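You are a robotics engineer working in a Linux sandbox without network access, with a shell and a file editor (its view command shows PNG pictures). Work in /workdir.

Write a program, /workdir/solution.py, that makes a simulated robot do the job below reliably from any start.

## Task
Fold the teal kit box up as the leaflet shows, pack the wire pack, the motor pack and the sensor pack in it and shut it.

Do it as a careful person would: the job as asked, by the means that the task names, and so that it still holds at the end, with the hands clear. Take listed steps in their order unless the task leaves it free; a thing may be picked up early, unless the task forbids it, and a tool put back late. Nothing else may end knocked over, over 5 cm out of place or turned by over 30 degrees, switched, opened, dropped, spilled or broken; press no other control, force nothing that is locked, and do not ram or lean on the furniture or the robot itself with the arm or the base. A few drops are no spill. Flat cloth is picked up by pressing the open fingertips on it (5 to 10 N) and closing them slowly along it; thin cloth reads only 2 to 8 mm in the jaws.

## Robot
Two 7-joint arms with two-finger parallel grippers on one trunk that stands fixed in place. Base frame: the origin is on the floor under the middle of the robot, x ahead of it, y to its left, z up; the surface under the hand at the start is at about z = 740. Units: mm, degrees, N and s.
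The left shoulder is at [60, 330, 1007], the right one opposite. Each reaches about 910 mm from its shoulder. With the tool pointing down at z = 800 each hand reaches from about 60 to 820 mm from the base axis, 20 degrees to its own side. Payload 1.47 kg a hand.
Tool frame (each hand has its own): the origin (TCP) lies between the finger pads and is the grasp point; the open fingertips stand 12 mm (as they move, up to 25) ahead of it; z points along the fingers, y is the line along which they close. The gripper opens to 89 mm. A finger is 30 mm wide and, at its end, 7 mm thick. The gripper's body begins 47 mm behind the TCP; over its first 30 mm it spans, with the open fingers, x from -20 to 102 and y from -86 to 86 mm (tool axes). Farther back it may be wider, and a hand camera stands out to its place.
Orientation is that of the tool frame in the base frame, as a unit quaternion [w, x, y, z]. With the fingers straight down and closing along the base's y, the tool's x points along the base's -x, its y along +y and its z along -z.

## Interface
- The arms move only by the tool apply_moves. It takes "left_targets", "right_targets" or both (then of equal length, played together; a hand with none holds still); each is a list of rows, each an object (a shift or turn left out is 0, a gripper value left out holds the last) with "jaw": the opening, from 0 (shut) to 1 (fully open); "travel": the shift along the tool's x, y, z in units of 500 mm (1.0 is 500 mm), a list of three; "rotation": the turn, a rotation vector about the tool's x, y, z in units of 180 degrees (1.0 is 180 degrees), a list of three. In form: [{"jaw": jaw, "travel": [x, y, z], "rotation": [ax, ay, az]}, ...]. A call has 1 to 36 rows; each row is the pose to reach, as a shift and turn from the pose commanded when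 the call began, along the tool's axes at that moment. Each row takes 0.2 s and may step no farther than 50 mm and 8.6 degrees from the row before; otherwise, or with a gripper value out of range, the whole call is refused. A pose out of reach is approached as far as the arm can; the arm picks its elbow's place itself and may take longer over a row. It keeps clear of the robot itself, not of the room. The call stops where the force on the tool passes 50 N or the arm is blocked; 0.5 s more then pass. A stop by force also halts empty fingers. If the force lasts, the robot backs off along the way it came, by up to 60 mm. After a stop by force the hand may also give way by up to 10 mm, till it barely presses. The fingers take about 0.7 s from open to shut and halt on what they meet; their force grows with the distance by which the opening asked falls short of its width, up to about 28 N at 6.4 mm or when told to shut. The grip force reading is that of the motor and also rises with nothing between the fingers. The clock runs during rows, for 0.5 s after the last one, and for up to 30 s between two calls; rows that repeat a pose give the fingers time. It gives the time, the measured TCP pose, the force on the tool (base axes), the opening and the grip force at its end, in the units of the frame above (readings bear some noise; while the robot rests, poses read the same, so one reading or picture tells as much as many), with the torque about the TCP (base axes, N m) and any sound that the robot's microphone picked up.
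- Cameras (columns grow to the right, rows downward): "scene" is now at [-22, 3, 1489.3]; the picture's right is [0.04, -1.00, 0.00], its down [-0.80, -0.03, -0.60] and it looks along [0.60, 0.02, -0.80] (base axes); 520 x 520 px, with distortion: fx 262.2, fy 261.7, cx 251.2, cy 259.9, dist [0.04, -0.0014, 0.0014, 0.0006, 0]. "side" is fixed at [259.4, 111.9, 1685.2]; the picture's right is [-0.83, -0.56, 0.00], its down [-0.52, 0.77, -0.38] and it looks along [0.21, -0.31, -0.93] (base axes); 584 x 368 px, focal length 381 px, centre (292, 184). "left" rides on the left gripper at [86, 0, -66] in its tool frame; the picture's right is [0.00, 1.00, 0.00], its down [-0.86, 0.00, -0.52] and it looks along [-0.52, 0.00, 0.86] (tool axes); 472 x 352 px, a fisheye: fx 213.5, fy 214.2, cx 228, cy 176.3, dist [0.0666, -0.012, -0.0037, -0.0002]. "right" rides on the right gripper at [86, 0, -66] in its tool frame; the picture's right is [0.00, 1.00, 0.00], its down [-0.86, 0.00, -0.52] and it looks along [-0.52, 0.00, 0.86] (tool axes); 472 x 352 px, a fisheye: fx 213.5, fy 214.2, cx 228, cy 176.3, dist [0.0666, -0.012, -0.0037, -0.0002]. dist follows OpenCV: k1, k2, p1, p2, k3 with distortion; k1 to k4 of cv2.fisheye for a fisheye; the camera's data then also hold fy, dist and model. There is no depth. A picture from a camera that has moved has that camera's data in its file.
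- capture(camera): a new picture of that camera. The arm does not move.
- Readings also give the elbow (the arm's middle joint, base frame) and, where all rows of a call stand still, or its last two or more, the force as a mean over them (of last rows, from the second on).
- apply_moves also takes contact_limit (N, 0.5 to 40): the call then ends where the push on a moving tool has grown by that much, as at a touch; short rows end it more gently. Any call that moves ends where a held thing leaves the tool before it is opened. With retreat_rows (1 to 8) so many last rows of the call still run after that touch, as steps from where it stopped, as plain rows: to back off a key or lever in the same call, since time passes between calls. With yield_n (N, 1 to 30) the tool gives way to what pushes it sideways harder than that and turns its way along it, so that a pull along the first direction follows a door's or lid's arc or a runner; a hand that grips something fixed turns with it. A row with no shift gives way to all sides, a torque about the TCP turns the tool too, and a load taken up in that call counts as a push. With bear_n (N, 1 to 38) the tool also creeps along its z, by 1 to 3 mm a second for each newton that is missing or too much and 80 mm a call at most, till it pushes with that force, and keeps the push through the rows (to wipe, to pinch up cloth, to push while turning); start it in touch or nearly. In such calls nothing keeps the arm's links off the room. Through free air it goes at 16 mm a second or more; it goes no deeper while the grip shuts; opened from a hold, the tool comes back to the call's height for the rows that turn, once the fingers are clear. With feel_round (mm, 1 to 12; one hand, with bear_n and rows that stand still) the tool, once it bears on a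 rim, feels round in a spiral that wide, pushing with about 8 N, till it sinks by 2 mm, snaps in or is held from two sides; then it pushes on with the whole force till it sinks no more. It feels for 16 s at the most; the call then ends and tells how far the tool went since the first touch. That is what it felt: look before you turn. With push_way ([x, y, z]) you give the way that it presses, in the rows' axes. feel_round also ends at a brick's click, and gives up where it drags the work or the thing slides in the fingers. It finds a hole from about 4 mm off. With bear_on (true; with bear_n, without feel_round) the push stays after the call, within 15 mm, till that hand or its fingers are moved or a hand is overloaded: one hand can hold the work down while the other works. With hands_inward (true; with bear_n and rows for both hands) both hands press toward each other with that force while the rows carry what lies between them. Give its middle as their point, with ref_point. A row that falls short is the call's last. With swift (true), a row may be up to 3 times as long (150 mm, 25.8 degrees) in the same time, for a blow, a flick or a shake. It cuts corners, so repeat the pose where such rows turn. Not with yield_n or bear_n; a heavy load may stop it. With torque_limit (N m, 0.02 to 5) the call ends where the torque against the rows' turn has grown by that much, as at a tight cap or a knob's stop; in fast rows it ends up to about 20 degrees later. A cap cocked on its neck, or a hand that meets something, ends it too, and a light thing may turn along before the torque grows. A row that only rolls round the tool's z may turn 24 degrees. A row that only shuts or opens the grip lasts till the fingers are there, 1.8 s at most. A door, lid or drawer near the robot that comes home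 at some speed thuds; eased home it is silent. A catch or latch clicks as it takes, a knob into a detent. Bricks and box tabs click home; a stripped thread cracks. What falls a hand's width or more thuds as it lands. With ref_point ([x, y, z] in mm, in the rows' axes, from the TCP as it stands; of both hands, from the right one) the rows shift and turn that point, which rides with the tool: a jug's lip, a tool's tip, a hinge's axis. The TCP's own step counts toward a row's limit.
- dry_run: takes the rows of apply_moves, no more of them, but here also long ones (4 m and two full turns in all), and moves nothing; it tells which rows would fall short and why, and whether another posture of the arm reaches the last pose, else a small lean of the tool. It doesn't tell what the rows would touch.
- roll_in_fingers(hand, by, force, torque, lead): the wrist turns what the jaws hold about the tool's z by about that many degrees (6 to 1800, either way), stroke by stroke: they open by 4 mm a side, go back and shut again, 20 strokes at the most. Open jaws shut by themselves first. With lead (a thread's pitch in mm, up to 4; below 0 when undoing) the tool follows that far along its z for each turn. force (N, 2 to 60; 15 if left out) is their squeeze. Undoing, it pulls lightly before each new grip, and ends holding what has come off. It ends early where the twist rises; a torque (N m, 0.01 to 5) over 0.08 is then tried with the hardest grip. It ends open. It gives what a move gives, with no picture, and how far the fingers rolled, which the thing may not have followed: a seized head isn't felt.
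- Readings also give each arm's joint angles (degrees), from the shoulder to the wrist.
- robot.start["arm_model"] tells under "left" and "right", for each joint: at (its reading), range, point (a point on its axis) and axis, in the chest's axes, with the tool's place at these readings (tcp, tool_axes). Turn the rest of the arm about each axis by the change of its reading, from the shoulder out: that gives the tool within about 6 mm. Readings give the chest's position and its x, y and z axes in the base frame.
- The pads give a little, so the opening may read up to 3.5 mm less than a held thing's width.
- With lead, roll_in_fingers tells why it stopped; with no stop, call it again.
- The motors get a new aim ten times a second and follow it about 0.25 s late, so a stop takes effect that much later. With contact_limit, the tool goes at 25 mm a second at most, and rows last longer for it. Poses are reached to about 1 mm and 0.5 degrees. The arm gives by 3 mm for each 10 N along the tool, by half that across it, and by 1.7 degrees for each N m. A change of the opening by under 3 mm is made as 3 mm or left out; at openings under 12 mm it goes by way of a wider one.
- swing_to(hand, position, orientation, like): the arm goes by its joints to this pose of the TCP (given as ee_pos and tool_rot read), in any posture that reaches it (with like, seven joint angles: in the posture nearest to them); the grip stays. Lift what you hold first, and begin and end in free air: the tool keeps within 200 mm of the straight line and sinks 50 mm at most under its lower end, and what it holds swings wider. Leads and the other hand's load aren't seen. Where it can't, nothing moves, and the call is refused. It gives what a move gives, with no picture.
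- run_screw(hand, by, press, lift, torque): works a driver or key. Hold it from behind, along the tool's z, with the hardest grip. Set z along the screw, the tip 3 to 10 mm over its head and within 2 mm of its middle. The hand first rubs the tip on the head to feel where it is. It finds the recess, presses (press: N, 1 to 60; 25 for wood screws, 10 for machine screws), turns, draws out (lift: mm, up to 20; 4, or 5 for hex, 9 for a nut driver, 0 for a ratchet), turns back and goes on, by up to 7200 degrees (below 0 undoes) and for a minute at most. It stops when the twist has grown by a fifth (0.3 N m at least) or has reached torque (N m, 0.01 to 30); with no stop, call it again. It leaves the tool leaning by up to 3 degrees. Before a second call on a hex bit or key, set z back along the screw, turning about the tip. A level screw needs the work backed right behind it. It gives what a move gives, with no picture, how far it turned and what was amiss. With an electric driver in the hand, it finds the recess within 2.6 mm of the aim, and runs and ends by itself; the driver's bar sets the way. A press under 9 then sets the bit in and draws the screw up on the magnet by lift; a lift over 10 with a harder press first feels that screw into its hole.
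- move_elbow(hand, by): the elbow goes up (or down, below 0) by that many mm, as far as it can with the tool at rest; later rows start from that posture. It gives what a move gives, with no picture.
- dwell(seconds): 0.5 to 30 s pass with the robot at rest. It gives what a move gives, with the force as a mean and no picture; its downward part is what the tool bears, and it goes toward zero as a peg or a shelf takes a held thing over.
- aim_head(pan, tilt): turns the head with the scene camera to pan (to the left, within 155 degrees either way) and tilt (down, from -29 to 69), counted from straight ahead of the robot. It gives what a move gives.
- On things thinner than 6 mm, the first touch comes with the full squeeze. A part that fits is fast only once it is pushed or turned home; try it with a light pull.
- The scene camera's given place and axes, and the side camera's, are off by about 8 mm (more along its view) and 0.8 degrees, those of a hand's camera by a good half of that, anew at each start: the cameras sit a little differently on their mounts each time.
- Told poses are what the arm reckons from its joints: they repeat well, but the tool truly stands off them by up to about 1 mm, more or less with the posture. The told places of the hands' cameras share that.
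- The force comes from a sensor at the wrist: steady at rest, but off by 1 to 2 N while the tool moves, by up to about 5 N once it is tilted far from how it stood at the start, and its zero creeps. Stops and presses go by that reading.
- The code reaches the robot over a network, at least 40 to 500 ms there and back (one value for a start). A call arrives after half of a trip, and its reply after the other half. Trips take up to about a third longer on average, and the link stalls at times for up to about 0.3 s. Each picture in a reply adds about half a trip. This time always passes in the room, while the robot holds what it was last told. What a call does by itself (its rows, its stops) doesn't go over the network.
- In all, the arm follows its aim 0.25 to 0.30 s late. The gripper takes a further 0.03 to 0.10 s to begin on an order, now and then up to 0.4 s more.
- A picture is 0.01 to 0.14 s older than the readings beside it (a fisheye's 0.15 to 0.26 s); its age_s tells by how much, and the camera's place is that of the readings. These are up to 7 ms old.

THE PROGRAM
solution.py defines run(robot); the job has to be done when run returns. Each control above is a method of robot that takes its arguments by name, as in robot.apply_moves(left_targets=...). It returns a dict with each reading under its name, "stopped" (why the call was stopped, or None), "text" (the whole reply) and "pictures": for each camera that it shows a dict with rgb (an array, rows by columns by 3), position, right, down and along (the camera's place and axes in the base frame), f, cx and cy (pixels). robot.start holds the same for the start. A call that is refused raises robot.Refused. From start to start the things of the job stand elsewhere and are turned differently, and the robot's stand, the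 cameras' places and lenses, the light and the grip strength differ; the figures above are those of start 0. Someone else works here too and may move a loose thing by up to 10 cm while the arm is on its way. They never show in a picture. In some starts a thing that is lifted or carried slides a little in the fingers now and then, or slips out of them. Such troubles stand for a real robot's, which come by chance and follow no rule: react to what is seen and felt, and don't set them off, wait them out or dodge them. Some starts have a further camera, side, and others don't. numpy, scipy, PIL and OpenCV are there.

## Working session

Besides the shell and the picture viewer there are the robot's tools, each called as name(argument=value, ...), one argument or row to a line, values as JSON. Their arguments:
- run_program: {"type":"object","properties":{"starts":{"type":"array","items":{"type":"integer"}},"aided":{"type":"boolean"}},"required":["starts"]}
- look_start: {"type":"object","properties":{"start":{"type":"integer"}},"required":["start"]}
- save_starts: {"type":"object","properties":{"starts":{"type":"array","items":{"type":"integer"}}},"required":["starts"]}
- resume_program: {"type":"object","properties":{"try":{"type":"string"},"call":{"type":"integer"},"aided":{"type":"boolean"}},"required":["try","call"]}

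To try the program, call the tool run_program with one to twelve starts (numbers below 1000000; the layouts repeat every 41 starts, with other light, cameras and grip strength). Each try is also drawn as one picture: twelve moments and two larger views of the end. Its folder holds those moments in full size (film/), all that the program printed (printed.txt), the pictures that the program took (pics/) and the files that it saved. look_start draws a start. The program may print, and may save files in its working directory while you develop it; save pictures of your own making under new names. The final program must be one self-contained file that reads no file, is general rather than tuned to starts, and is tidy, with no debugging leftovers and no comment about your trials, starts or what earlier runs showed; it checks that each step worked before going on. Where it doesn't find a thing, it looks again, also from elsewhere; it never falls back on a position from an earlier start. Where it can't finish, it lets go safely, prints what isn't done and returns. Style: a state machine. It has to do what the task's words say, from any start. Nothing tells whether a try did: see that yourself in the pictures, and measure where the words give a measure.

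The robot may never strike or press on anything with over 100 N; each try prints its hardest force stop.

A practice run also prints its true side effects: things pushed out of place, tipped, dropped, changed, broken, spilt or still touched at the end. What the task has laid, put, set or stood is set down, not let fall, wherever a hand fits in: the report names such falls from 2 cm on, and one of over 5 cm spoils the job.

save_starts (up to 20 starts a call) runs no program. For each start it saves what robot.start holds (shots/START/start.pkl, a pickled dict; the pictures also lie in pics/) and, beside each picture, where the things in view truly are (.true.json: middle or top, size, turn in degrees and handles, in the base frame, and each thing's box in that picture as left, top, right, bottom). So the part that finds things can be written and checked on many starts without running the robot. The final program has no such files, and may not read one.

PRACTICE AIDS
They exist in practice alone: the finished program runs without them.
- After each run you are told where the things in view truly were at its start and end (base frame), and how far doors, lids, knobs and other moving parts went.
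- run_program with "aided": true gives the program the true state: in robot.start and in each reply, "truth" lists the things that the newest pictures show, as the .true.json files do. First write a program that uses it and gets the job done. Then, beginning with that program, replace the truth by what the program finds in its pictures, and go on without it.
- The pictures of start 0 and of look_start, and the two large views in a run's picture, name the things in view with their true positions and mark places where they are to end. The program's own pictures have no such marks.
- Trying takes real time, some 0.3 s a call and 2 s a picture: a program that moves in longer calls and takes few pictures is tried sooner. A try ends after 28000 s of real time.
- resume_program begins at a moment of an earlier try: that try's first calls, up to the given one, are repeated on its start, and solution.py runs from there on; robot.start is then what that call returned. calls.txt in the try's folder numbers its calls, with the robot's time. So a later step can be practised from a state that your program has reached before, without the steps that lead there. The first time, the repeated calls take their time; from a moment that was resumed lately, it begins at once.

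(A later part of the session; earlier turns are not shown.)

```bash
cd /workdir && cat src/f_job.py
```

```text
# ---------------------------------------------------------------- the job

class Job:
    """The states of the job. Each does one step, looks at what came of it and names the state to follow."""

    def __init__(self, robot):
        self.robot, self.arms = robot, Arms(robot)
        self.fixes = {name: np.zeros(6) for name in ("scene", *HANDS)}
        self.box, self.table = Box(Frame(400, 0, 740, 0)), None
        self.packs, self.packed = {}, {}
        self.bends, self.tries, self.vantages = {}, Counter(), cycle(VANTAGES)
        self.unsure, self.scene, self.retry = [], None, None
        self.station, self.mishaps = None, defaultdict(list)

    # ------------------------------------------------------------ looking

    def view(self, name):
        picture = self.robot.capture(camera=name)["pictures"][name]
        return View(name, picture, self.fixes, self.arms.pose(name) if name in HANDS else None,
                    [ball for hand in HANDS if hand != name for ball in self.arms.bulk(hand)])

    def lookout(self, hand):
        """The hand's camera over the middle line of the box, at the hand's own end of it, looking inwards."""
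        side, yaw = HANDS[hand], wrap(2 * self.box.frame.yaw) / 2
        distance = 285 if side < 0 and self.unsure == ["flap"] else 225
        height = 240 if side < 0 and Lid.rise(self.box) > 10 else 180
        eye = Frame(*self.box.frame.world((0, -40, 0)), yaw).world((0, distance * side, 0))
        pose = Frame(*eye, np.clip(yaw + 90 * side, -90, 90)).pose((-100, 0, height), leaning(EX, 10), EX, 20)
        return pose.shifted(self.arms.into_reach(hand, pose.p))

    def expect(self, angles):
        """Notes how creases should stand after the work that is begun; the next look measures them."""
        self.box = self.box.folded(angles)
        self.unsure = [name for name in PANELS if name in angles or name in self.unsure]

    def measure(self, views, box):
        """Fits the box's place to the views, and the creases that were worked on."""
        if "lid" in self.unsure:
            box = scan_lid(views, fit_box(views, box, without=COVER), self.table)
        else:
            box = fit_box(views, box)
            for name in self.unsure:
                box = scan_crease(views, box, name)
        return fit_box(views, box, self.unsure, reaches=(4, 3, 2))

    def look(self, *guesses):
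        """Measures the box with both hands' cameras; returns the loose packs that show."""
        self.arms.travel({hand: self.lookout(hand) for hand in HANDS})
        views = [self.view(hand) for hand in HANDS]
        box = max((self.measure(views, guess) for guess in (self.box, *guesses)), key=lambda b: agreement(views, b))
        need(agreement(views, box) > 0.52, "the box isn't where it was")
        self.box, self.unsure = box, []
        return self.spot_packs(views)

    def glance(self, hand):
        """Makes sure from where the hand is that the box has stayed put."""
        views = [self.view(hand)]
        box = fit_box(views, self.box, reaches=(6, 3, 2), slack=(3, 3, 1))
        need(agreement(views, box) > 0.4 and norm(box.frame.o - self.box.frame.o) < 8, "the box has moved")
        self.box = box

    def unwind(self, spread=260):
        """Draws the arms up and aside into their plain posture, from which their elbows don't crowd each other."""
        arms, z = self.arms, self.box.frame.o[2]
        goals = {hand: Frame(400, spread * side, z, 0).pose((0, 0, 330), DOWN, EX, 40) for hand, side in HANDS.items()}
        with suppress(Setback):
            arms.travel({hand: q.shifted(UP * max(0, z + 280 - q.p[2])) for hand, q in arms.told.items()})
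            arms.travel({hand: Pose(goals[hand].p, q.R, 40) for hand, q in arms.told.items()})
        for hand in HANDS:
            arms.swing(hand, goals[hand])

    def overlook(self):
        """Takes the head's picture, each time from another vantage."""
        pan, tilt, spread = next(self.vantages)
        self.unwind(spread)
        self.arms.take(self.robot.aim_head(pan=pan, tilt=tilt))
        self.scene = self.view("scene")

    def spot(self, view, name, radius):
        """Looks for a pack round its last place, on the table or on the card; for one that is lost, all over."""
        if name not in self.packs:
            return find_pack(view, self.box, name, self.box.frame.o, 600)
        near = vec(*self.packs[name].o[:2], self.box.frame.o[2])
        on_card = np.isfinite(self.box.crossings(near + UP * 200, near[None])).any()
        return find_pack(view, self.box, name, near + UP * CARD * on_card, radius)

    def spot_packs(self, views):
        """Notes where the loose packs are, by the view that shows each best; returns those that were seen."""
        seen = {}
        for name in PACKS:
            if name not in self.packed:
                sightings = [s for view in views if (s := self.spot(view, name, 150)) and s[1] < 9]
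                if sightings:
                    seen[name] = min(sightings, key=lambda s: s[1])[0]
        self.packs.update(seen)
        return seen

    # ------------------------------------------------------------ moving things

    def easiest(self, choices):
        """Of pairs of a hand and its poses, the one that is easiest to reach."""
        def effort(choice):
            hand, poses = choice
            headings = np.unwrap([heading(q.R[:, 0]) for q in poses], period=360)
            return (max(self.arms.strain(hand, q.p, h) for q, h in zip(poses, headings))
                    + 0.03 * np.abs(headings).max() + 0.01 * norm(poses[0].p - self.arms.shoulders[hand]))
        return min(choices, key=effort)

    def route(self, goal):
        """The box's way to the goal, drawn back from the leaflet where it turns."""
        now, pivot = self.box.frame, vec(0, -50, 0)
        change, frames = wrap(goal.yaw - now.yaw), []
        for t in np.linspace(0, 1, 5 + int(abs(change) / 7)):
            yaw = now.yaw + change * t
            o = now.world(pivot) * (1 - t) + goal.world(pivot) * t - turn(UP, yaw) @ pivot
            corners = np.concatenate(Box(Frame(*o, yaw), self.box.angles).outlines())
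            back = max(0, 8 - self.table.headroom(corners).min()) if 0 < t < 1 else 0
            frames.append(Frame(*o - self.table.frame.way(EX) * back, yaw))
        return frames

    def settle(self, station):
        """Slides the box to where the hands can work on it, and puts aside the packs that are in the way."""
        self.station = station
        for _ in range(10):
            goal = station.best(self.table, self.arms, self.box.frame, self.mishaps[station])
            route = self.route(goal)
            needed = [goal.world(station.room)] + [o for f in route for o in Box(f, self.box.angles).outlines()]
            if blocking := self.packs_near(needed, 8):
                self.put_aside(blocking, self.table.clear_of(needed))
            elif goal is self.box.frame:
                return
            elif any(self.box.angles[f"{side} side"] > 70 for side in SIDES):
                self.slide(route)
            else:
                self.drag(goal)
            self.look()
        raise Setback("the box can't be brought to its place")

    def slide(self, route):
        """Slides the box by a standing side wall."""
        walls = [sx for side, sx in SIDES.items() if self.box.angles[f"{side} side"] > 70]
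        hand, poses = self.easiest([(hand, [f.pose((87.5 * sx, 0, 30), DOWN, EY * way, CARD) for f in route])
                                    for hand in HANDS for sx in walls for way in (1, -1)])
        self.approach(hand, poses[0].opened(30).shifted(UP * 70))
        self.glance(hand)
        need(not self.arms.bumps(hand, poses[0].opened(30)), "a finger landed on the wall")
        self.arms.move(hand, poses[0].opened(0), rest=3)
        need(1 < self.arms.pose(hand).opening < 6, "the grip on the wall failed")
        self.box = Box(route[-1], self.box.angles)
        self.arms.move(hand, *[q.opened(0).shifted(UP * 0.5) for q in poses], poses[-1].opened(0), step=15, rest=1)
        self.arms.move(hand, poses[-1].opened(30), rest=2)
        self.arms.lift_off(hand, 80)

    def drag(self, goal):
        """Drags the flat blank towards the goal under the fingertips, which trail so that they don't dig in."""
        now = self.box.frame
        track = Frame(*now.o, heading(goal.o - now.o))
        stroke = track.way(EX * min(1.2 * norm(goal.o - now.o) + 10, 100))
        hand, (spot,) = self.easiest([(hand, [track.pose(UP * (CARD + 7 * sind(20)), leaning(EX, 20), EY * way, 0)])
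                                      for hand in HANDS for way in (1, -1)])
        self.approach(hand, spot.shifted(UP * 70))
        self.arms.press(hand, spot, 14)
        self.box = Box(Frame(*now.o + stroke * 0.72, now.yaw), self.box.angles)
        self.arms.move(hand, self.arms.told[hand].shifted(stroke), step=4.5)
        self.arms.lift_off(hand, 80)

    def approach(self, hand, pose):
        """Takes the hand to the pose, and the other one out of its way."""
        aside = Frame(270, -560 * HANDS[hand], self.box.frame.o[2], 0).pose((0, 0, 260), DOWN, EX, 40)
        self.arms.travel({hand: pose, other(hand): aside})

    def packs_near(self, outlines, gap):
        free = self.table.clear_of(outlines)
        return [name for name, frame in self.packs.items()
                if self.table.chart.read(free, pack_rim(name, frame)).min() < gap]

    def clear_of_walls(self):
        return self.table.clear_of([o for o in self.box.outlines() if o[:, 2].max() > self.box.frame.o[2] + 8])

    def room_around(self, name):
        """How far each place on the table is from the other packs and from the box's standing walls."""
        others = [pack_rim(n, frame) for n, frame in self.packs.items() if n != name]
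        others += [self.box.frame.world(rim) for rim in self.packed.values()]
        return np.minimum(self.table.clear_of(others), self.clear_of_walls() - 5)

    def mouth(self, name, grip):
        """The opening that just fits round the pack, which is wider for a grip that comes askew."""
        skew = abs((heading(grip.R[:, 0]) - self.packs[name].yaw + 45) % 90 - 45)
        return (grip.opening + 30 * sind(skew)) / cosd(skew)

    def grips(self, name, turns):
        """The ways to grip the pack, each with the room that the hand has; a tight grip moves off the middle."""
        free = self.room_around(name)

        def room(q):
            half = self.mouth(name, q) / 2 + 13
            fingers = q.tip + vec(*product((-15, 0, 15), (-half, half), [0])) @ q.R.T
            body = q.p + vec((112, -30, -55), (112, 30, -55), (0, -88, -70), (0, 88, -70)) @ q.R.T
            return min(self.table.chart.read(free, fingers).min() - 1,
                       self.table.headroom(np.vstack([body, fingers])).min())

        for angle, way in product(turns, (1, -1)):
            span, camera = PACKS[name][0 if angle == 90 else 1], turn(UP, angle) @ EX * way
            if span < OPEN - 15:
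                grip = max((self.packs[name].pose(camera * off + UP * GRIP_HEIGHT, DOWN, camera, span)
                            for off in ((0,) if angle % 90 else (0, -9, 9))), key=lambda q: min(room(q), 3))
                yield room(grip), grip

    def best_grip(self, name, turns, burdens=None):
        """The hand that suits best and has failed least, the room for its grip, and that grip."""
        def drawback(choice):
            hand, room, q = choice
            yaw = heading(q.R[:, 0])
            return (500 * (room <= 0) + 3 * max(0, 15 - room) + self.arms.strain(hand, q.p, yaw)
                    + 0.05 * abs(yaw + 20 * HANDS[hand]) + 0.02 * norm(q.p - self.arms.shoulders[hand])
                    + 4 * (self.mouth(name, q) - q.opening) + 8 * self.tries[name, hand]
                    + (burdens[hand] if burdens else 0))

        return min(((hand, *grip) for grip in self.grips(name, turns) for hand in HANDS), key=drawback)

    def draw_in(self, name):
        """Pulls the pack closer with the shut fingers behind it, if it lies beyond the reach of an upright hand."""
        arms, pack = self.arms, self.packs[name]
        hand = min(HANDS, key=lambda h: norm(pack.o - arms.shoulders[h]))
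        ray = Frame(*arms.shoulders[hand][:2], pack.o[2], heading(pack.o - arms.shoulders[hand]))
        if ray.local(pack.o)[0] > 690:
            poses = [ray.pose((r, 0, 11), leaning(-EX, (r - 670) / 4.2), EY * HANDS[hand], 0)
                     for r in np.linspace(ray.local(pack_rim(name, pack))[:, 0].max() + 30, 675, 6)]
            self.approach(hand, poses[0].shifted(UP * 70))
            need(not arms.bumps(hand, poses[0]), f"a finger landed on the {name}")
            self.packs[name] = Frame(*ray.world((640, 0, 0)), pack.yaw)
            arms.move(hand, *poses, poses[-1].shifted(ray.way(EX * 12)), step=12)
            arms.lift_off(hand, 90)

    def sight(self, name, hand, grip):
        """Finds the pack anew from close above the grip, and from other places if it doesn't show well there.

        Over the card, the hand stands back so that its camera looks down between the walls."""
        stand_back = 45 * (self.packs[name].o[2] > self.box.frame.o[2] + 1)
        hover = grip.opened(min(OPEN, grip.opening + 30)).shifted(UP * 90 - grip.R[:, 0] * stand_back)
        others = [hover.shifted(self.table.frame.way((-back, 0, back / 4))) for back in (50, 100)]
        found, misfit = None, 6.5
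        for pose in (hover, *[q.shifted(self.arms.into_reach(hand, q.p)) for q in others]):
            self.approach(hand, pose)
            if (seen := self.spot(self.view(hand), name, 170)) and seen[1] < misfit:
                found, misfit = seen
            if misfit < 2.5:
                break
        need(found, f"the {name} isn't where it was")
        self.packs[name] = found

    def lay_flat(self, name):
        """Takes a pack that has tumbled by its upper part, and lets it tip onto its face in a free place."""
        arms, walls = self.arms, self.clear_of_walls()
        for _ in range(2):
            self.approach("left", Frame(*self.packs[name].o, 0).pose((-86, 0, 150), DOWN, EX, OPEN))
            need(seen := self.spot(self.view("left"), name, 120), f"the {name} isn't where it was")
            self.packs[name] = pack = seen[0]

        def room(choice):
            (x, y, angle), half = choice, PACKS[name][0 if choice[2] else 1] / 2 + 14
            swept = Frame(*pack.world((x, y, 0)), pack.yaw + angle).world(
                [(a, b, 0) for a in (-15, 0, 15) for b in np.linspace(-half, half, 9)])
            return min(self.table.chart.read(walls, swept).min(), 8) - 0.2 * np.hypot(x, y) - 0.02 * angle

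        x, y, angle = max(product((0, -7, 7, -14, 14), (0, -4, 4), (0, 90)), key=room)
        _, (around,) = self.easiest([("left", [pack.pose((x, y, 24), DOWN, turn(UP, angle) @ EX * way,
                                                          min(OPEN, PACKS[name][0 if angle else 1] + 20))])
< truncated lines 269-472 >
...       self.expect({"back wall": 48, "lid": 30, "flap": 62})
        if rise < 60:
            need(not arms.bumps("right", lid.push(low, 0, 62, 165), lid.push(low, 0, 62)), "a finger met the lid's end")
            for row in ((38, 3, 62), (50, 10, 58), (70, 12, 54), (90, 14, 54), (90, 30, 54, 85), (90, 45, 54, 65)):
                arms.move("right", lid.push(*row), step=12)
                need(arms.force("left")[2] > held - 14, "the box slid out from under the hand")
            arms.move("right", lid.clamp(46, 5), step=8)
        else:
            arms.move("right", lid.back.pad(100, 50, 0, 57))
            arms.move("right", *[lid.back.pad(r, 47, opening, 57) for r, opening in ((5.5, 0), (2, 25), (2, 80))],
                      step=8, rest=3)
        arms.move("right", lid.clamp(48), step=8, rest=2)
        arms.lift_off("left", 12)
        arms.move("left", arms.told["left"].shifted(lid.frame.way((0, 90, 30))))

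    def tuck_flap(self, rows):
        """Bends the flap in with the left hand's fingertips while the right hand lowers it behind the front wall."""
        arms, frame, lid = self.arms, self.box.frame, Lid(self.box.frame)
        arms.move("right", lid.clamp(rows[0][0] - 8), lid.clamp(rows[0][0]), step=8, rest=1)
        arms.travel({"left": frame.pose((0, 150, 130), leaning(EY, 40), EX, 0)})
        arms.move("left", lid.tuck(*rows[0], gap=20))
        arms.move("left", lid.tuck(*rows[0]), step=4)
        for row in rows:
            arms.play({"left": arms.path("left", [lid.tuck(*row)], 4),
                       "right": arms.path("right", [lid.clamp(row[0] + 3)], 2)})
        arms.move("left", *[arms.told["left"].shifted(frame.way(d)) for d in ((0, 30, 10), (0, 90, 50))], step=15)

    # ------------------------------------------------------------ states

    def survey(self):
        self.overlook()
        box = fit_box([self.scene], search_box(self.scene, self.box, range(0, 360, 5)), reaches=(5, 3, 2))
        need(agreement([self.scene], box) > 0.55, "the flat box doesn't show")
        self.box = box
        return "calibrate"

    def calibrate(self):
        """Feels for the table's height, then finds how the cameras sit by looking at the blank from all round."""
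        views, frame = [self.scene], self.box.frame
        middle = Frame(*frame.world((0, -30, 0)), 0)
        toucher, _ = self.easiest([(hand, [middle.pose((0, 0, 0), DOWN, EX, 0)]) for hand in HANDS])
        for hand in (toucher, other(toucher)):
            for shift, yaw, height in ((0, 85, 130), (0, -85, 130), (0, 0, 200), (170, 0, 170)):
                place = middle.o + self.arms.into_reach(hand, middle.o) + EY * shift * HANDS[hand]
                place = Frame(*place + self.arms.into_reach(hand, place),
                              heading(place - self.arms.shoulders[hand]) / 2 + yaw)
                self.approach(hand, place.pose((0, 0, height), DOWN, EX, OPEN))
                views.append(self.view(hand))
            if hand == toucher:
                self.arms.travel({hand: middle.pose((0, 0, 45), DOWN, EX, 0)})
                need(self.arms.bumps(hand, middle.pose((0, 0, -30), DOWN, EX, 0), step=4), "the table isn't felt")
                self.arms.lift_off(hand, 10)
                self.arms.press(hand, self.arms.told[hand].shifted(DOWN * 11), 15)
                frame = Frame(*frame.o[:2], self.arms.pose(hand).tip[2] - CARD, frame.yaw)
                self.arms.lift_off(hand, 150)
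        box = search_box(views[3], Box(frame), range(-4, 5, 2))
        box = fit_box(views[1:], box, calibrate=True, reaches=(12, 8, 5, 3))
        box = fit_box(views, box, calibrate=True, reaches=(8, 5, 3, 2, 2))
        need(all(agreement([view], box) > 0.5 for view in views), "the views of the blank disagree")
        self.box, self.table = box, Table(self.scene, box)
        self.spot_packs([self.scene])
        self.spot_packs(views[3::4] + views[4::4])
        return "fold_sides"

    def fold_sides(self):
        todo = [name for name in ("near side", "far side") if self.short_of(name, 82)]
        if not todo:
            return "turn_ears"
        name = min(todo, key=lambda n: FIRST_SIDE[n].bother(self.table, self.arms, self.box.frame))
        self.settle(WALLS if len(todo) == 1 else FIRST_SIDE[name])
        self.fold_across(name, 89)
        self.look()
        return "fold_sides"

    def turn_ears(self):
        for end, worker, spot in (("back", "right", (45, 128)), ("front", "left", (0, -190))):
            todo = [side for side in SIDES if self.box.angles[f"{side} {end} ear"] < 65]
            if todo:
                self.settle(WALLS)
                self.hold_flat(other(worker), *spot)
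                for side in todo:
                    self.twist_ear(worker, side, end)
                self.arms.lift_off(other(worker), 100)
                self.look()
                return "turn_ears"
        return "roll_front"

    def roll_front(self):
        """Breaks the wall top's crease while the front lies flat, so that it will hook over the ears."""
        if self.box.angles["wall top"] > 60 or self.box.angles["front wall"] > 12:
            return "square_sides"
        self.settle(WALLS)
        self.hold_floor()
        flat = self.box.angles["wall top"] < 28
        self.expect({"wall top": 83})
        if flat:
            Crease(self.box.frame, (0, 124.5, 0), EY, EX, 54).pry(self.arms, "left", 80, push=10, wait=2)
        Crease(self.box.frame, (0, 124.5, 2), EY, EX, 52).overbend(self.arms, "left", 24, 158, 6, (0, 0), 12)
        self.box = self.box.folded({"inner wall": 5})
        self.arms.lift_off("right", 100)
        self.look()
        return "roll_front"

    def square_sides(self):
        """Nudges the sides upright again, or their ears would stand too high for the front to roll over them."""
        if self.box.angles["front wall"] > 80:
            return "pack"
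        self.settle(WALLS)
        self.hold_flat("right", 0, -190)
        for side, sx in SIDES.items():
            beside = self.box.frame.pose((122 * sx, 20, 39), DOWN, EY, 0)
            self.arms.travel({"left": beside.shifted(UP * 60)})
            need(not self.arms.bumps("left", beside), f"a finger landed on the {side} side")
            self.expect({f"{side} side": 89})
            self.tries[f"{side} side"] += 1
            self.arms.move("left", beside.shifted(self.box.frame.way(EX * -23 * sx)), step=6, rest=5)
            self.arms.move("left", beside, beside.shifted(UP * 60), step=20)
        self.arms.lift_off("right", 100)
        self.look()
        return "square_sides" if any(self.short_of(f"{side} side", 85) for side in SIDES) else "lock_front"

    def lock_front(self):
        """Raises the front wall and pinches the inner wall down over the ears until its tabs click in."""
        self.hold_floor()
        crease, before = Crease(self.box.frame, (0, 71.5, 0), EY, EX, 59), self.box.angles
        self.expect({"front wall": 30})
        if before["front wall"] < 20:
            need(crease.pry(self.arms, "left", 55, push=10, opening=85, tilt=20), "the front wall wasn't lifted")
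        sprung = {name: before[name] for name in LOCKED} | {"front wall": 45, "inner wall": 45}
        self.expect(sprung)
        self.roll_over(crease)
        self.pinch_home(crease)
        self.arms.lift_off("left", 90)
        self.arms.lift_off("right", 100)
        self.box, self.unsure = self.box.folded(LOCKED), ["front wall"]
        self.look()
        if self.box.angles["front wall"] <= 80:
            self.expect(sprung)
            raise Setback("the inner wall's tabs didn't catch")
        return "pack"

    def pack(self):
        """Sets the packs side by side across the tray, sharing out the room that is left."""
        todo = [name for name in PACKS if name not in self.packed]
        if not todo:
            return "fold_wings"
        name = todo[0]
        need(name in self.packs, f"the {name} doesn't show")
        if self.best_grip(name, [PACKING_TURNS[name]])[1] < 2:
            crowd = self.packs_near([pack_rim(name, self.packs[name])], 24)
            self.put_aside(crowd, self.table.clear_of(self.box.outlines()) - 30)
            return "pack"
        taken = max((rim[:, 0].max() for rim in self.packed.values()), default=-80)
        gap = (80 - taken - sum(PACKS[n][1] for n in todo)) / (len(todo) + 1)
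        berth = vec(max(-46, taken + gap + PACKS[name][1] / 2), 0, CARD)
        hand, grip = self.pick(name, [PACKING_TURNS[name]])
        camera = EX if PACKING_TURNS[name] else -EY * HANDS[hand]
        self.carry(name, hand, grip, self.box.frame.pose(berth + UP * GRIP_HEIGHT, DOWN, camera, grip.opening))
        self.packs[name] = Frame(*self.box.frame.world(berth), 0)
        need(name in self.look(), f"the {name} doesn't show in the box")
        rim = self.box.frame.local(pack_rim(name, self.packs[name]))
        need(rim[:, 0].max() < berth[0] + PACKS[name][1] / 2 + 9 and np.abs(rim[:, 1]).max() < 60
             and rim[:, 0].min() > -81, f"the {name} lies out of its place")
        self.packed[name] = rim
        del self.packs[name]
        return "pack"

    def fold_wings(self):
        todo = [name for name in ("near wing", "far wing") if self.short_of(name, 85)]
        if not todo:
            return "fold_flap"
        self.settle(WINGS)
        self.fold_across(todo[0], 90)
        self.look()
        return "fold_wings"

    def fold_flap(self):
        if not self.short_of("flap", 45):
            return "raise_lid"
        self.settle(WINGS)
        frame = self.box.frame
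        self.fold_up("flap", 64, "left", frame.pose((0, -145, CARD + 7 * sind(15)), leaning(EY, 15), EX, 0), EX,
                     frame.pose((0, -330, 130), DOWN, EX, 45), wait=5)
        self.look()
        return "fold_flap"

    def raise_lid(self):
        """Breaks the back wall's crease by lifting the lid at a wing, so that a hand gets under it."""
        if Lid.rise(self.box) < 60:
            self.settle(LID)
        arms, lid, rise = self.arms, Lid(self.box.frame), Lid.rise(self.box)
        if rise > 27:
            return "shut_lid"
        now, hold = (self.box.angles["back wall"], self.box.angles["lid"]), self.packed["sensor pack"][:, 0].mean()
        arms.travel({"left": lid.on_pack(hold).shifted(UP * 80), "right": lid.wing(*now, 24, 50).shifted(UP * 50)})
        arms.press("left", lid.on_pack(hold), 20)
        self.glance("right")
        lid = Lid(self.box.frame)
        need(not arms.bumps("right", lid.wing(*now, 24, 50), lid.wing(*now, 24)), "a finger landed on the wing")
        arms.move("right", lid.wing(*now, 0), rest=3)
        need(1.5 < arms.pose("right").opening < 6, "the grip on the wing failed")
        self.expect({"back wall": 30, "lid": 0})
        arms.move("right", *[lid.wing(a, 0, 0) for a in np.linspace(rise + 5, 74, 8)], step=12)
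        arms.wait(6)
        arms.move("right", *[lid.wing(a, 0, 0) for a in (63, 50, 38)], step=15)
        arms.move("right", lid.wing(38, 0, 24), rest=2)
        arms.move("right", lid.wing(38, 0, 24, 70))
        arms.lift_off("left", 90)
        self.look()
        return "raise_lid"

    def shut_lid(self):
        """Pushes the lid over, tucks the flap in and presses the lid home."""
        arms, angle = self.arms, self.box.angles["back wall"] + self.box.angles["lid"] - 90
        if angle < 52:
            self.push_lid()
        else:
            around = Lid(self.box.frame).clamp(min(angle - 6, 64), 8)
            arms.travel({"right": around.shifted(UP * 80)})
            arms.move("right", around, step=12)
        self.expect(SHUT)
        self.tuck_flap(TUCK if angle < 66 else TUCK[-3:])
        lid = Lid(self.box.frame)
        arms.move("right", *map(lid.clamp, (87, 92, 94)), step=2, rest=1)
        arms.wait(8)
        arms.move("right", lid.clamp(85, 8), step=5)
        arms.move("right", arms.told["right"].shifted(self.box.frame.way((0, -50, 100))))
        return "check"

    def check(self):
        """Gives the lid time to spring back, and sees that it doesn't."""
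        self.arms.wait(10)
        self.look()
        return "done" if self.box.angles["back wall"] + self.box.angles["lid"] > 172 else "raise_lid"

    def recover(self):
        """Lets go and finds the box and the packs anew."""
        self.mishaps[self.station].append(self.box.frame.o)
        self.let_go()
        if self.table:
            self.overlook()
            scene, self.packs = [self.scene], {}
            shapes = [self.box, *map(self.box.folded, LID_SHAPES if "lid" in self.unsure else ())]
            found = max((fit_box(scene, search_box(self.scene, shape, range(-45, 46, 5)), reaches=(5, 3, 2))
                         for shape in shapes), key=lambda box: agreement(scene, box))
            if agreement(scene, found) > max(0.5, agreement(scene, self.box) + 0.2):
                self.box, found = found, self.box
            self.spot_packs(scene)
            self.look(found)
        return self.retry

    def let_go(self):
        """Opens a hand that grips something, and draws both hands back and up."""
        for hand in HANDS:
            here = self.arms.pose(hand)
            if self.arms.holding(hand) or 1.5 < here.opening < 12:
                self.arms.move(hand, here.opened(min(OPEN, here.opening + 15)), rest=3)
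            rise = self.box.frame.o[2] + 150 - here.tip[2]
            if rise > 0:
                here, back = here.opened(self.arms.told[hand].opening), here.R[:, 2] * [-60, -60, 0]
                self.arms.move(hand, here.shifted(UP * 3), here.shifted(UP * rise + back), step=25)


STEPS = {"survey": "find the flat box", "calibrate": "measure it", "fold_sides": "fold up the sides",
         "turn_ears": "turn in the ears", "roll_front": "crease the front",
         "square_sides": "set the sides upright", "lock_front": "lock the front wall",
         "pack": "put the packs in", "fold_wings": "fold the lid's wings", "fold_flap": "fold the lid's flap",
         "raise_lid": "raise the back wall", "shut_lid": "shut the lid", "check": "see that it stays shut"}
RETRY_FROM = {"calibrate": "survey", "lock_front": "turn_ears", "shut_lid": "raise_lid"}
MOST_VISITS = 14


def run(robot):
    job, state, visits = Job(robot), "survey", Counter()
    while state != "done" and visits[state] < MOST_VISITS:
        visits[state] += 1
        try:
            state = getattr(job, state)()
        except (Setback, robot.Refused) as trouble:
            print(f"Setback in {state}: {trouble}")
            if state != "recover":
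                job.retry = RETRY_FROM.get(state, state)
            state = "recover"
    if state == "done":
        print("The box is folded, packed and shut.")
        return
    with suppress(Setback, robot.Refused):
        job.let_go()
    first = list(STEPS).index(job.retry if state == "recover" else state)
    print("Not done: " + ", ".join(list(STEPS.values())[first:]) + ".")
```

```bash
cd /workdir && cat runs/063_start168/log.txt | cut -c1-220 | head -80; cat dev/p_drop.py | head -1
```

```text
pack #270 582s
  pick #275 wire pack left (367 234) err(-1.3 -0.3 -0.7) o35.5
  DROP wire pack (-20, 95, 0) -> (-19 98 37) yaw 89.0 tilt 48 [84.0, 36.0, 18.0]
  SETBACK #281 dropped
recover #281 606s
  look #291 (431 -30 -0) err(-0.4 0.5 0.2) ag0.83 
pack #291 623s
  SETBACK #298 there is no room to grip the wire pack
recover #298 635s
  look #308 (431 -30 -0) err(-0.3 0.4 0.1) ag0.84 
pack #308 652s
  look #324 (431 -30 -0) err(-0.5 0.7 0.1) ag0.89 
  LAY #324 wire pack -> (-44 161 9) yaw -32.0 tilt 0 est (-43 164 0)
  pick #329 wire pack left (388 133) err(-1.7 -1.2 -0.3) o35.5
  LAY #343 wire pack -> (-42 163 9) yaw 0.0 tilt 0 est (-42 165 0)
  pick #348 wire pack left (390 135) err(1.8 -0.4 0.6) o35.5
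  DROP wire pack (-20, 50, 20) -> (-7 46 43) yaw -86.0 tilt 57 [84.0, 36.0, 18.0]
  SETBACK #354 dropped
recover #354 746s
  look #364 (431 -30 -0) err(-0.2 0.5 0.1) ag0.90 
pack #364 762s
  LAY #376 wire pack -> (10 158 42) yaw -43.0 tilt 63 est (-11 63 3)
  SETBACK #376 the wire pack met something on its way down
recover #376 790s
  look #387 (431 -29 -0) err(-0.2 0.6 0.2) ag0.88 
pack #387 808s
  LAY #395 wire pack -> (-17 147 9) yaw -51.0 tilt 0 est (-17 148 0)
  pick #401 wire pack right (416 118) err(-0.2 -0.3 -0.4) o35.5
  look #411 (430 -27 0) err(-0.2 0.4 0.1) ag0.91 
  pick #416 motor pack left (526 252) err(1.0 0.5 -0.3) o56.0
  DROP motor pack (0, 60, 0) -> (2 48 31) yaw 33.0 tilt 90 [56.0, 40.0, 22.0]
  SETBACK #422 dropped
recover #422 883s
  look #432 (430 -27 0) err(-0.3 0.5 0.1) ag0.90 
pack #432 904s
  SETBACK #444 there is no room to grip the motor pack
recover #444 918s
  look #454 (430 -27 0) err(-0.0 0.5 0.1) ag0.88 
pack #454 933s
  look #470 (430 -28 0) err(-0.2 0.3 0.1) ag0.92 
  LAY #470 motor pack -> (-1 195 20) yaw -91.0 tilt 90 est (-2 188 0)
  pick #475 motor pack left (421 167) err(-7.7 -0.7 -0.3) o56.0
  look #497 (430 -27 0) err(-0.3 0.6 0.1) ag0.92 
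  LAY #497 motor pack -> (1 215 11) yaw 1.0 tilt 180 est (-0 193 0)
  pick #505 motor pack left (430 188) err(-0.8 -0.3 -1.0) o56.0
  DROP motor pack (20, 80, 40) -> (48 89 20) yaw 177.0 tilt 90 [56.0, 40.0, 22.0]
  SETBACK #511 dropped
recover #511 1056s
  look #521 (430 -27 0) err(-0.1 0.7 0.1) ag0.84 
pack #521 1072s
  LAY #537 motor pack -> (72 206 20) yaw -166.0 tilt 90 est (48 152 0)
  SETBACK #537 the box isn't where it was
recover #537 1103s
  look #546 (472 58 -1) err(-0.4 0.2 0.2) ag0.87 
pack #546 1119s
  look #562 (472 58 -2) err(-0.4 0.1 0.1) ag0.94 
  LAY #562 motor pack -> (22 173 11) yaw -178.0 tilt 0 est (22 174 0)
  pick #568 motor pack left (499 230) err(0.3 -1.0 -0.0) o56.0
  look #577 (473 58 -2) err(-0.2 0.5 -0.0) ag0.93 
  pick #582 sensor pack left (625 259) err(1.1 0.1 -0.1) o61.4
  DROP sensor pack (80, 30, 0) -> (73 30 24) yaw 91.0 tilt 90 [62.0, 42.0, 18.0]
  SETBACK #588 dropped
recover #588 1206s
  look #598 (472 57 -2) err(-0.3 0.4 -0.0) ag0.93 
pack #598 1220s
  SETBACK #605 the sensor pack isn't where it was
recover #605 1233s
  look #615 (473 58 -2) err(-0.3 0.5 -0.1) ag0.91 
pack #615 1250s
  LAY #631 sensor pack -> (95 194 40) yaw 178.0 tilt 91 est (100 151 0)
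  SETBACK #631 the box isn't where it was
recover #631 1284s
  SETBACK #640 the box isn't where it was
  SETBACK #649 the box isn't where it was
  SETBACK #658 the box isn't where it was
  SETBACK #667 the box isn't where it was
  SETBACK #676 the box isn't where it was
  SETBACK #686 the box isn't where it was
  SETBACK #695 the box isn't where it was
  SETBACK #704 the box isn't where it was
DROPS = {'wire pack': [(-20, 95, 0), (-20, 50, 20)], 'motor pack': [(0, 60, 0), (20, 80, 40)], 'sensor pack': [(80, 30, 0), (92, 30, 0)]}
```

View /workdir/runs/063_start168/film.png

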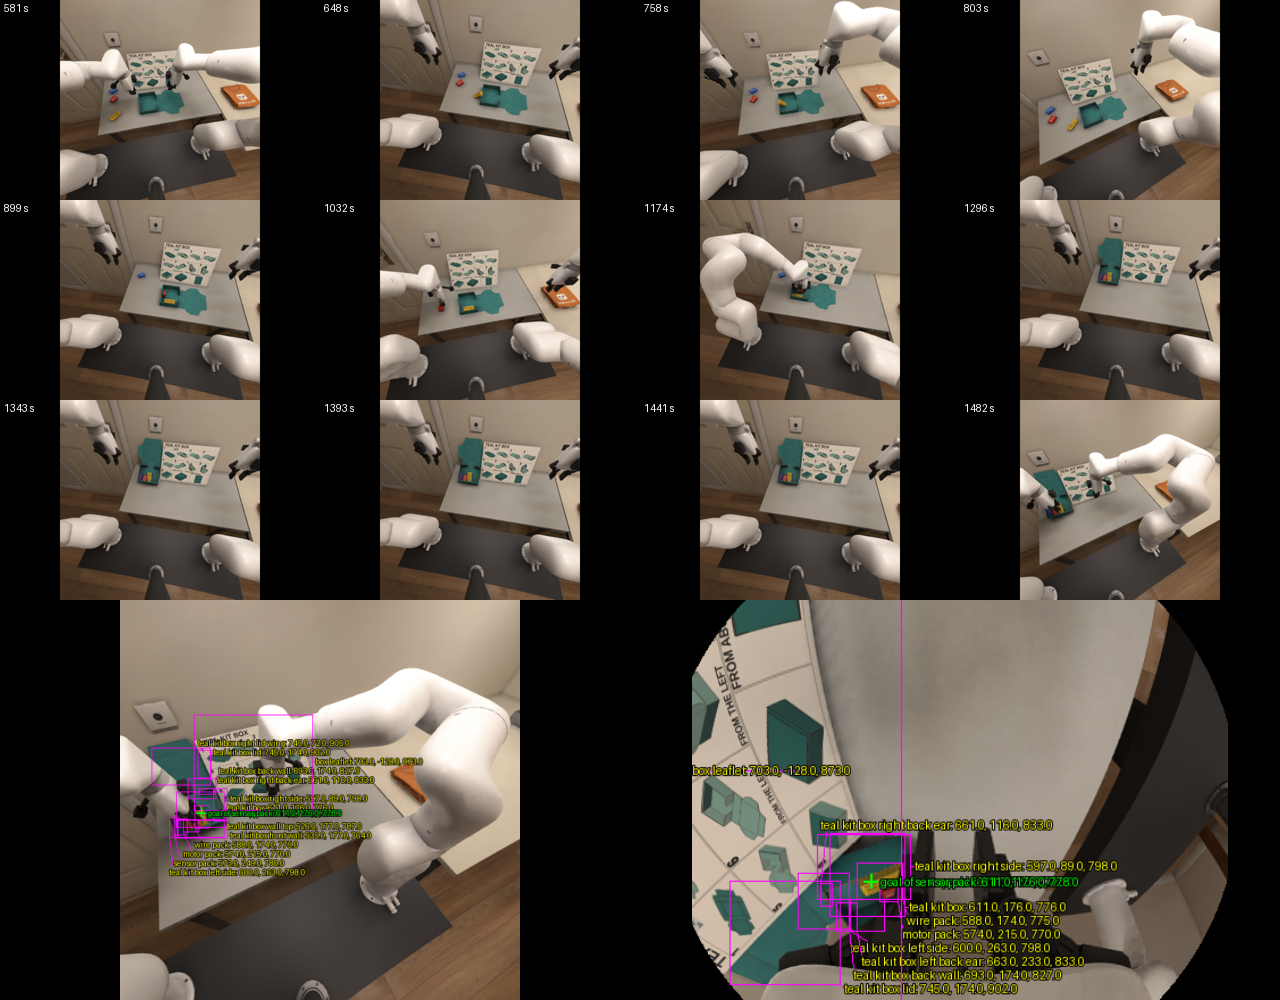

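```bash
cd /workdir && sed -n 262,375p src/f_job.py
```

```text
            swept = Frame(*pack.world((x, y, 0)), pack.yaw + angle).world(
                [(a, b, 0) for a in (-15, 0, 15) for b in np.linspace(-half, half, 9)])
            return min(self.table.chart.read(walls, swept).min(), 8) - 0.2 * np.hypot(x, y) - 0.02 * angle

        x, y, angle = max(product((0, -7, 7, -14, 14), (0, -4, 4), (0, 90)), key=room)
        _, (around,) = self.easiest([("left", [pack.pose((x, y, 24), DOWN, turn(UP, angle) @ EX * way,
                                                          min(OPEN, PACKS[name][0 if angle else 1] + 20))])
                                     for way in (1, -1)])
        self.approach("left", around.shifted(UP * 70))
        arms.bumps("left", around)
        arms.move("left", arms.pose("left").opened(0), rest=4)
        grip = arms.pose("left")
        if grip.opening < 12:
            arms.lift_off("left", 70)
            return
        _, place = self.parking(name, "left", self.table.clear_of(self.box.outlines()) - 30)
        self.set_down(name, "left", place.pose((0, 0, 22), leaning(EY, 38), EX, grip.opening), grip.p[2] + 66)
        self.packs[name] = Frame(*place.o, place.yaw)
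        self.look()

    def pick(self, name, turns, burdens=None):
        """Takes the pack; returns the hand and its grip on the pack."""
        if sum(self.tries[name, hand] for hand in HANDS) > 1:
            self.lay_flat(name)
        self.draw_in(name)
        hand, room, grip = self.best_grip(name, turns, burdens)
        self.tries[name, hand] += 1
        for _ in range(3):
            self.sight(name, hand, planned := grip)
            room, grip = min(self.grips(name, turns), key=lambda way: norm(planned.swivel(way[1])))
            if grip.near(planned, 20, 20):
                break
        need(room > 0, f"there is no room to grip the {name}")
        mouth = self.mouth(name, grip)
        around = grip.opened(min(OPEN, mouth + 10 + 2 * min(room, 7)))
        self.approach(hand, around.shifted(UP * 70))
        need(not self.arms.bumps(hand, around), f"a finger landed on the {name}")
        self.arms.move(hand, grip.opened(grip.opening - 6), rest=4)
        need(self.arms.holding(hand) and self.arms.pose(hand).opening < mouth + 3, f"the grip on the {name} failed")
        return hand, grip

    def set_down(self, name, hand, target, level):
        """Takes the held pack at that level over to the target pose and sets it down there by touch."""
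        tight, here = target.opened(target.opening - 6), self.arms.told[hand]
        self.arms.move(hand, here.shifted(UP * (level - here.p[2])), step=20, carrying=True)
        self.arms.travel({hand: tight.shifted(UP * (level - target.p[2]))}, carrying=True)
        need(self.arms.holding(hand), f"the {name} slipped out")
        self.arms.bumps(hand, tight.shifted(DOWN * 4), step=8, carrying=True)
        landed = self.arms.pose(hand)
        need(self.arms.holding(hand), f"the {name} slipped out")
        need(landed.p[2] < target.p[2] + 14, f"the {name} met something on its way down")
        self.arms.move(hand, landed.opened(landed.opening + 8.5), rest=2)
        self.arms.move(hand, *[self.arms.told[hand].shifted(-target.R[:, 2] * back) for back in (3, 90)], step=30)

    def carry(self, name, hand, grip, target):
        """Sets the held pack down at the target; where that fails, back where it came from."""
        level, off_middle = grip.p[2] + 64, (grip.tip - self.packs[name].o) @ grip.R[:, 0]
        try:
            self.set_down(name, hand, target.shifted(target.R[:, 0] * off_middle), level)
        except Setback:
            if self.arms.holding(hand):
                self.set_down(name, hand, grip, level)
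            raise
        self.tries[name, hand] -= 1

    def parking(self, name, hand, free):
        """The effort for that hand of taking the pack to the nearest place that is out of the way, and the place."""
        table, points, reach = self.table, self.table.chart.points, np.hypot(*PACKS[name][:2]) / 2
        margin = np.min([free - reach - 15, self.room_around(name) - reach - 28,
                         table.footing(points) - reach - 5, table.headroom(points) - reach - 55,
                         table.headroom(points + table.frame.way((125, 0, 85)))], 0)
        effort = (4 * np.maximum(0, -margin) + self.arms.strain(hand, points, 0)
                  + 0.04 * np.linalg.norm(points - self.packs[name].o, axis=-1))
        return effort.min(), Frame(*points[np.unravel_index(effort.argmin(), effort.shape)], table.frame.yaw)

    def put_aside(self, names, free):
        """Moves the one of these packs that is easiest to grip out of the way."""
        name = max(names, key=lambda n: self.best_grip(n, ANY_TURN)[1])
        hand, grip = self.pick(name, ANY_TURN, {hand: self.parking(name, hand, free)[0] for hand in HANDS})
        _, place = self.parking(name, hand, free)
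        self.carry(name, hand, grip, place.pose((0, 0, GRIP_HEIGHT), DOWN, EX, grip.opening))
        self.packs[name] = Frame(*place.o, place.yaw + (90 if grip.opening > PACKS[name][1] else 0))

    # ------------------------------------------------------------ folding

    def short_of(self, name, angle):
        """Whether a panel needs more folding; each time that it was bent again, a little less will do."""
        return self.box.angles[name] < angle - 1.5 * max(0, self.tries[name] - 1)

    def fold_up(self, name, aim, holder, spot, camera, stage, wait=10):
        """Folds a panel up while the other hand holds the card down, further each time that it falls short."""
        worker, angle = other(holder), self.box.angles[name]
        at, out, length = FOLDS[name]
        end = 12 + aim / 0.64
        if name in self.bends and angle > 40:
            end, wait = min(self.bends[name] + (aim - angle) / 0.64, end + 5), 2 * wait
        self.arms.travel({holder: spot.shifted(UP * 80), worker: stage})
        self.arms.raise_elbows()
        self.arms.press(holder, spot, 38)
        self.arms.travel({worker: Crease(self.box.frame, at, out, camera, length).pad(length + 6, 100, 45, 6)})
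        self.glance(worker)
        crease = Crease(self.box.frame, at, out, camera, length)
        self.expect({name: aim} | {child: self.box.angles[child] for child in PANELS if PANELS[child].parent == name})
        if angle < 17:
            crease.pry(self.arms, worker, 72)
        else:
            self.arms.move(worker, crease.pad(length + 6, 100, 0, 12))
        self.bends[name] = end
        self.tries[name] += 1
        crease.overbend(self.arms, worker, max(26, angle - 10), end, wait)
        self.arms.move(worker, stage.opened(0))
        self.arms.lift_off(holder, 100)

    def fold_across(self, name, aim):
```

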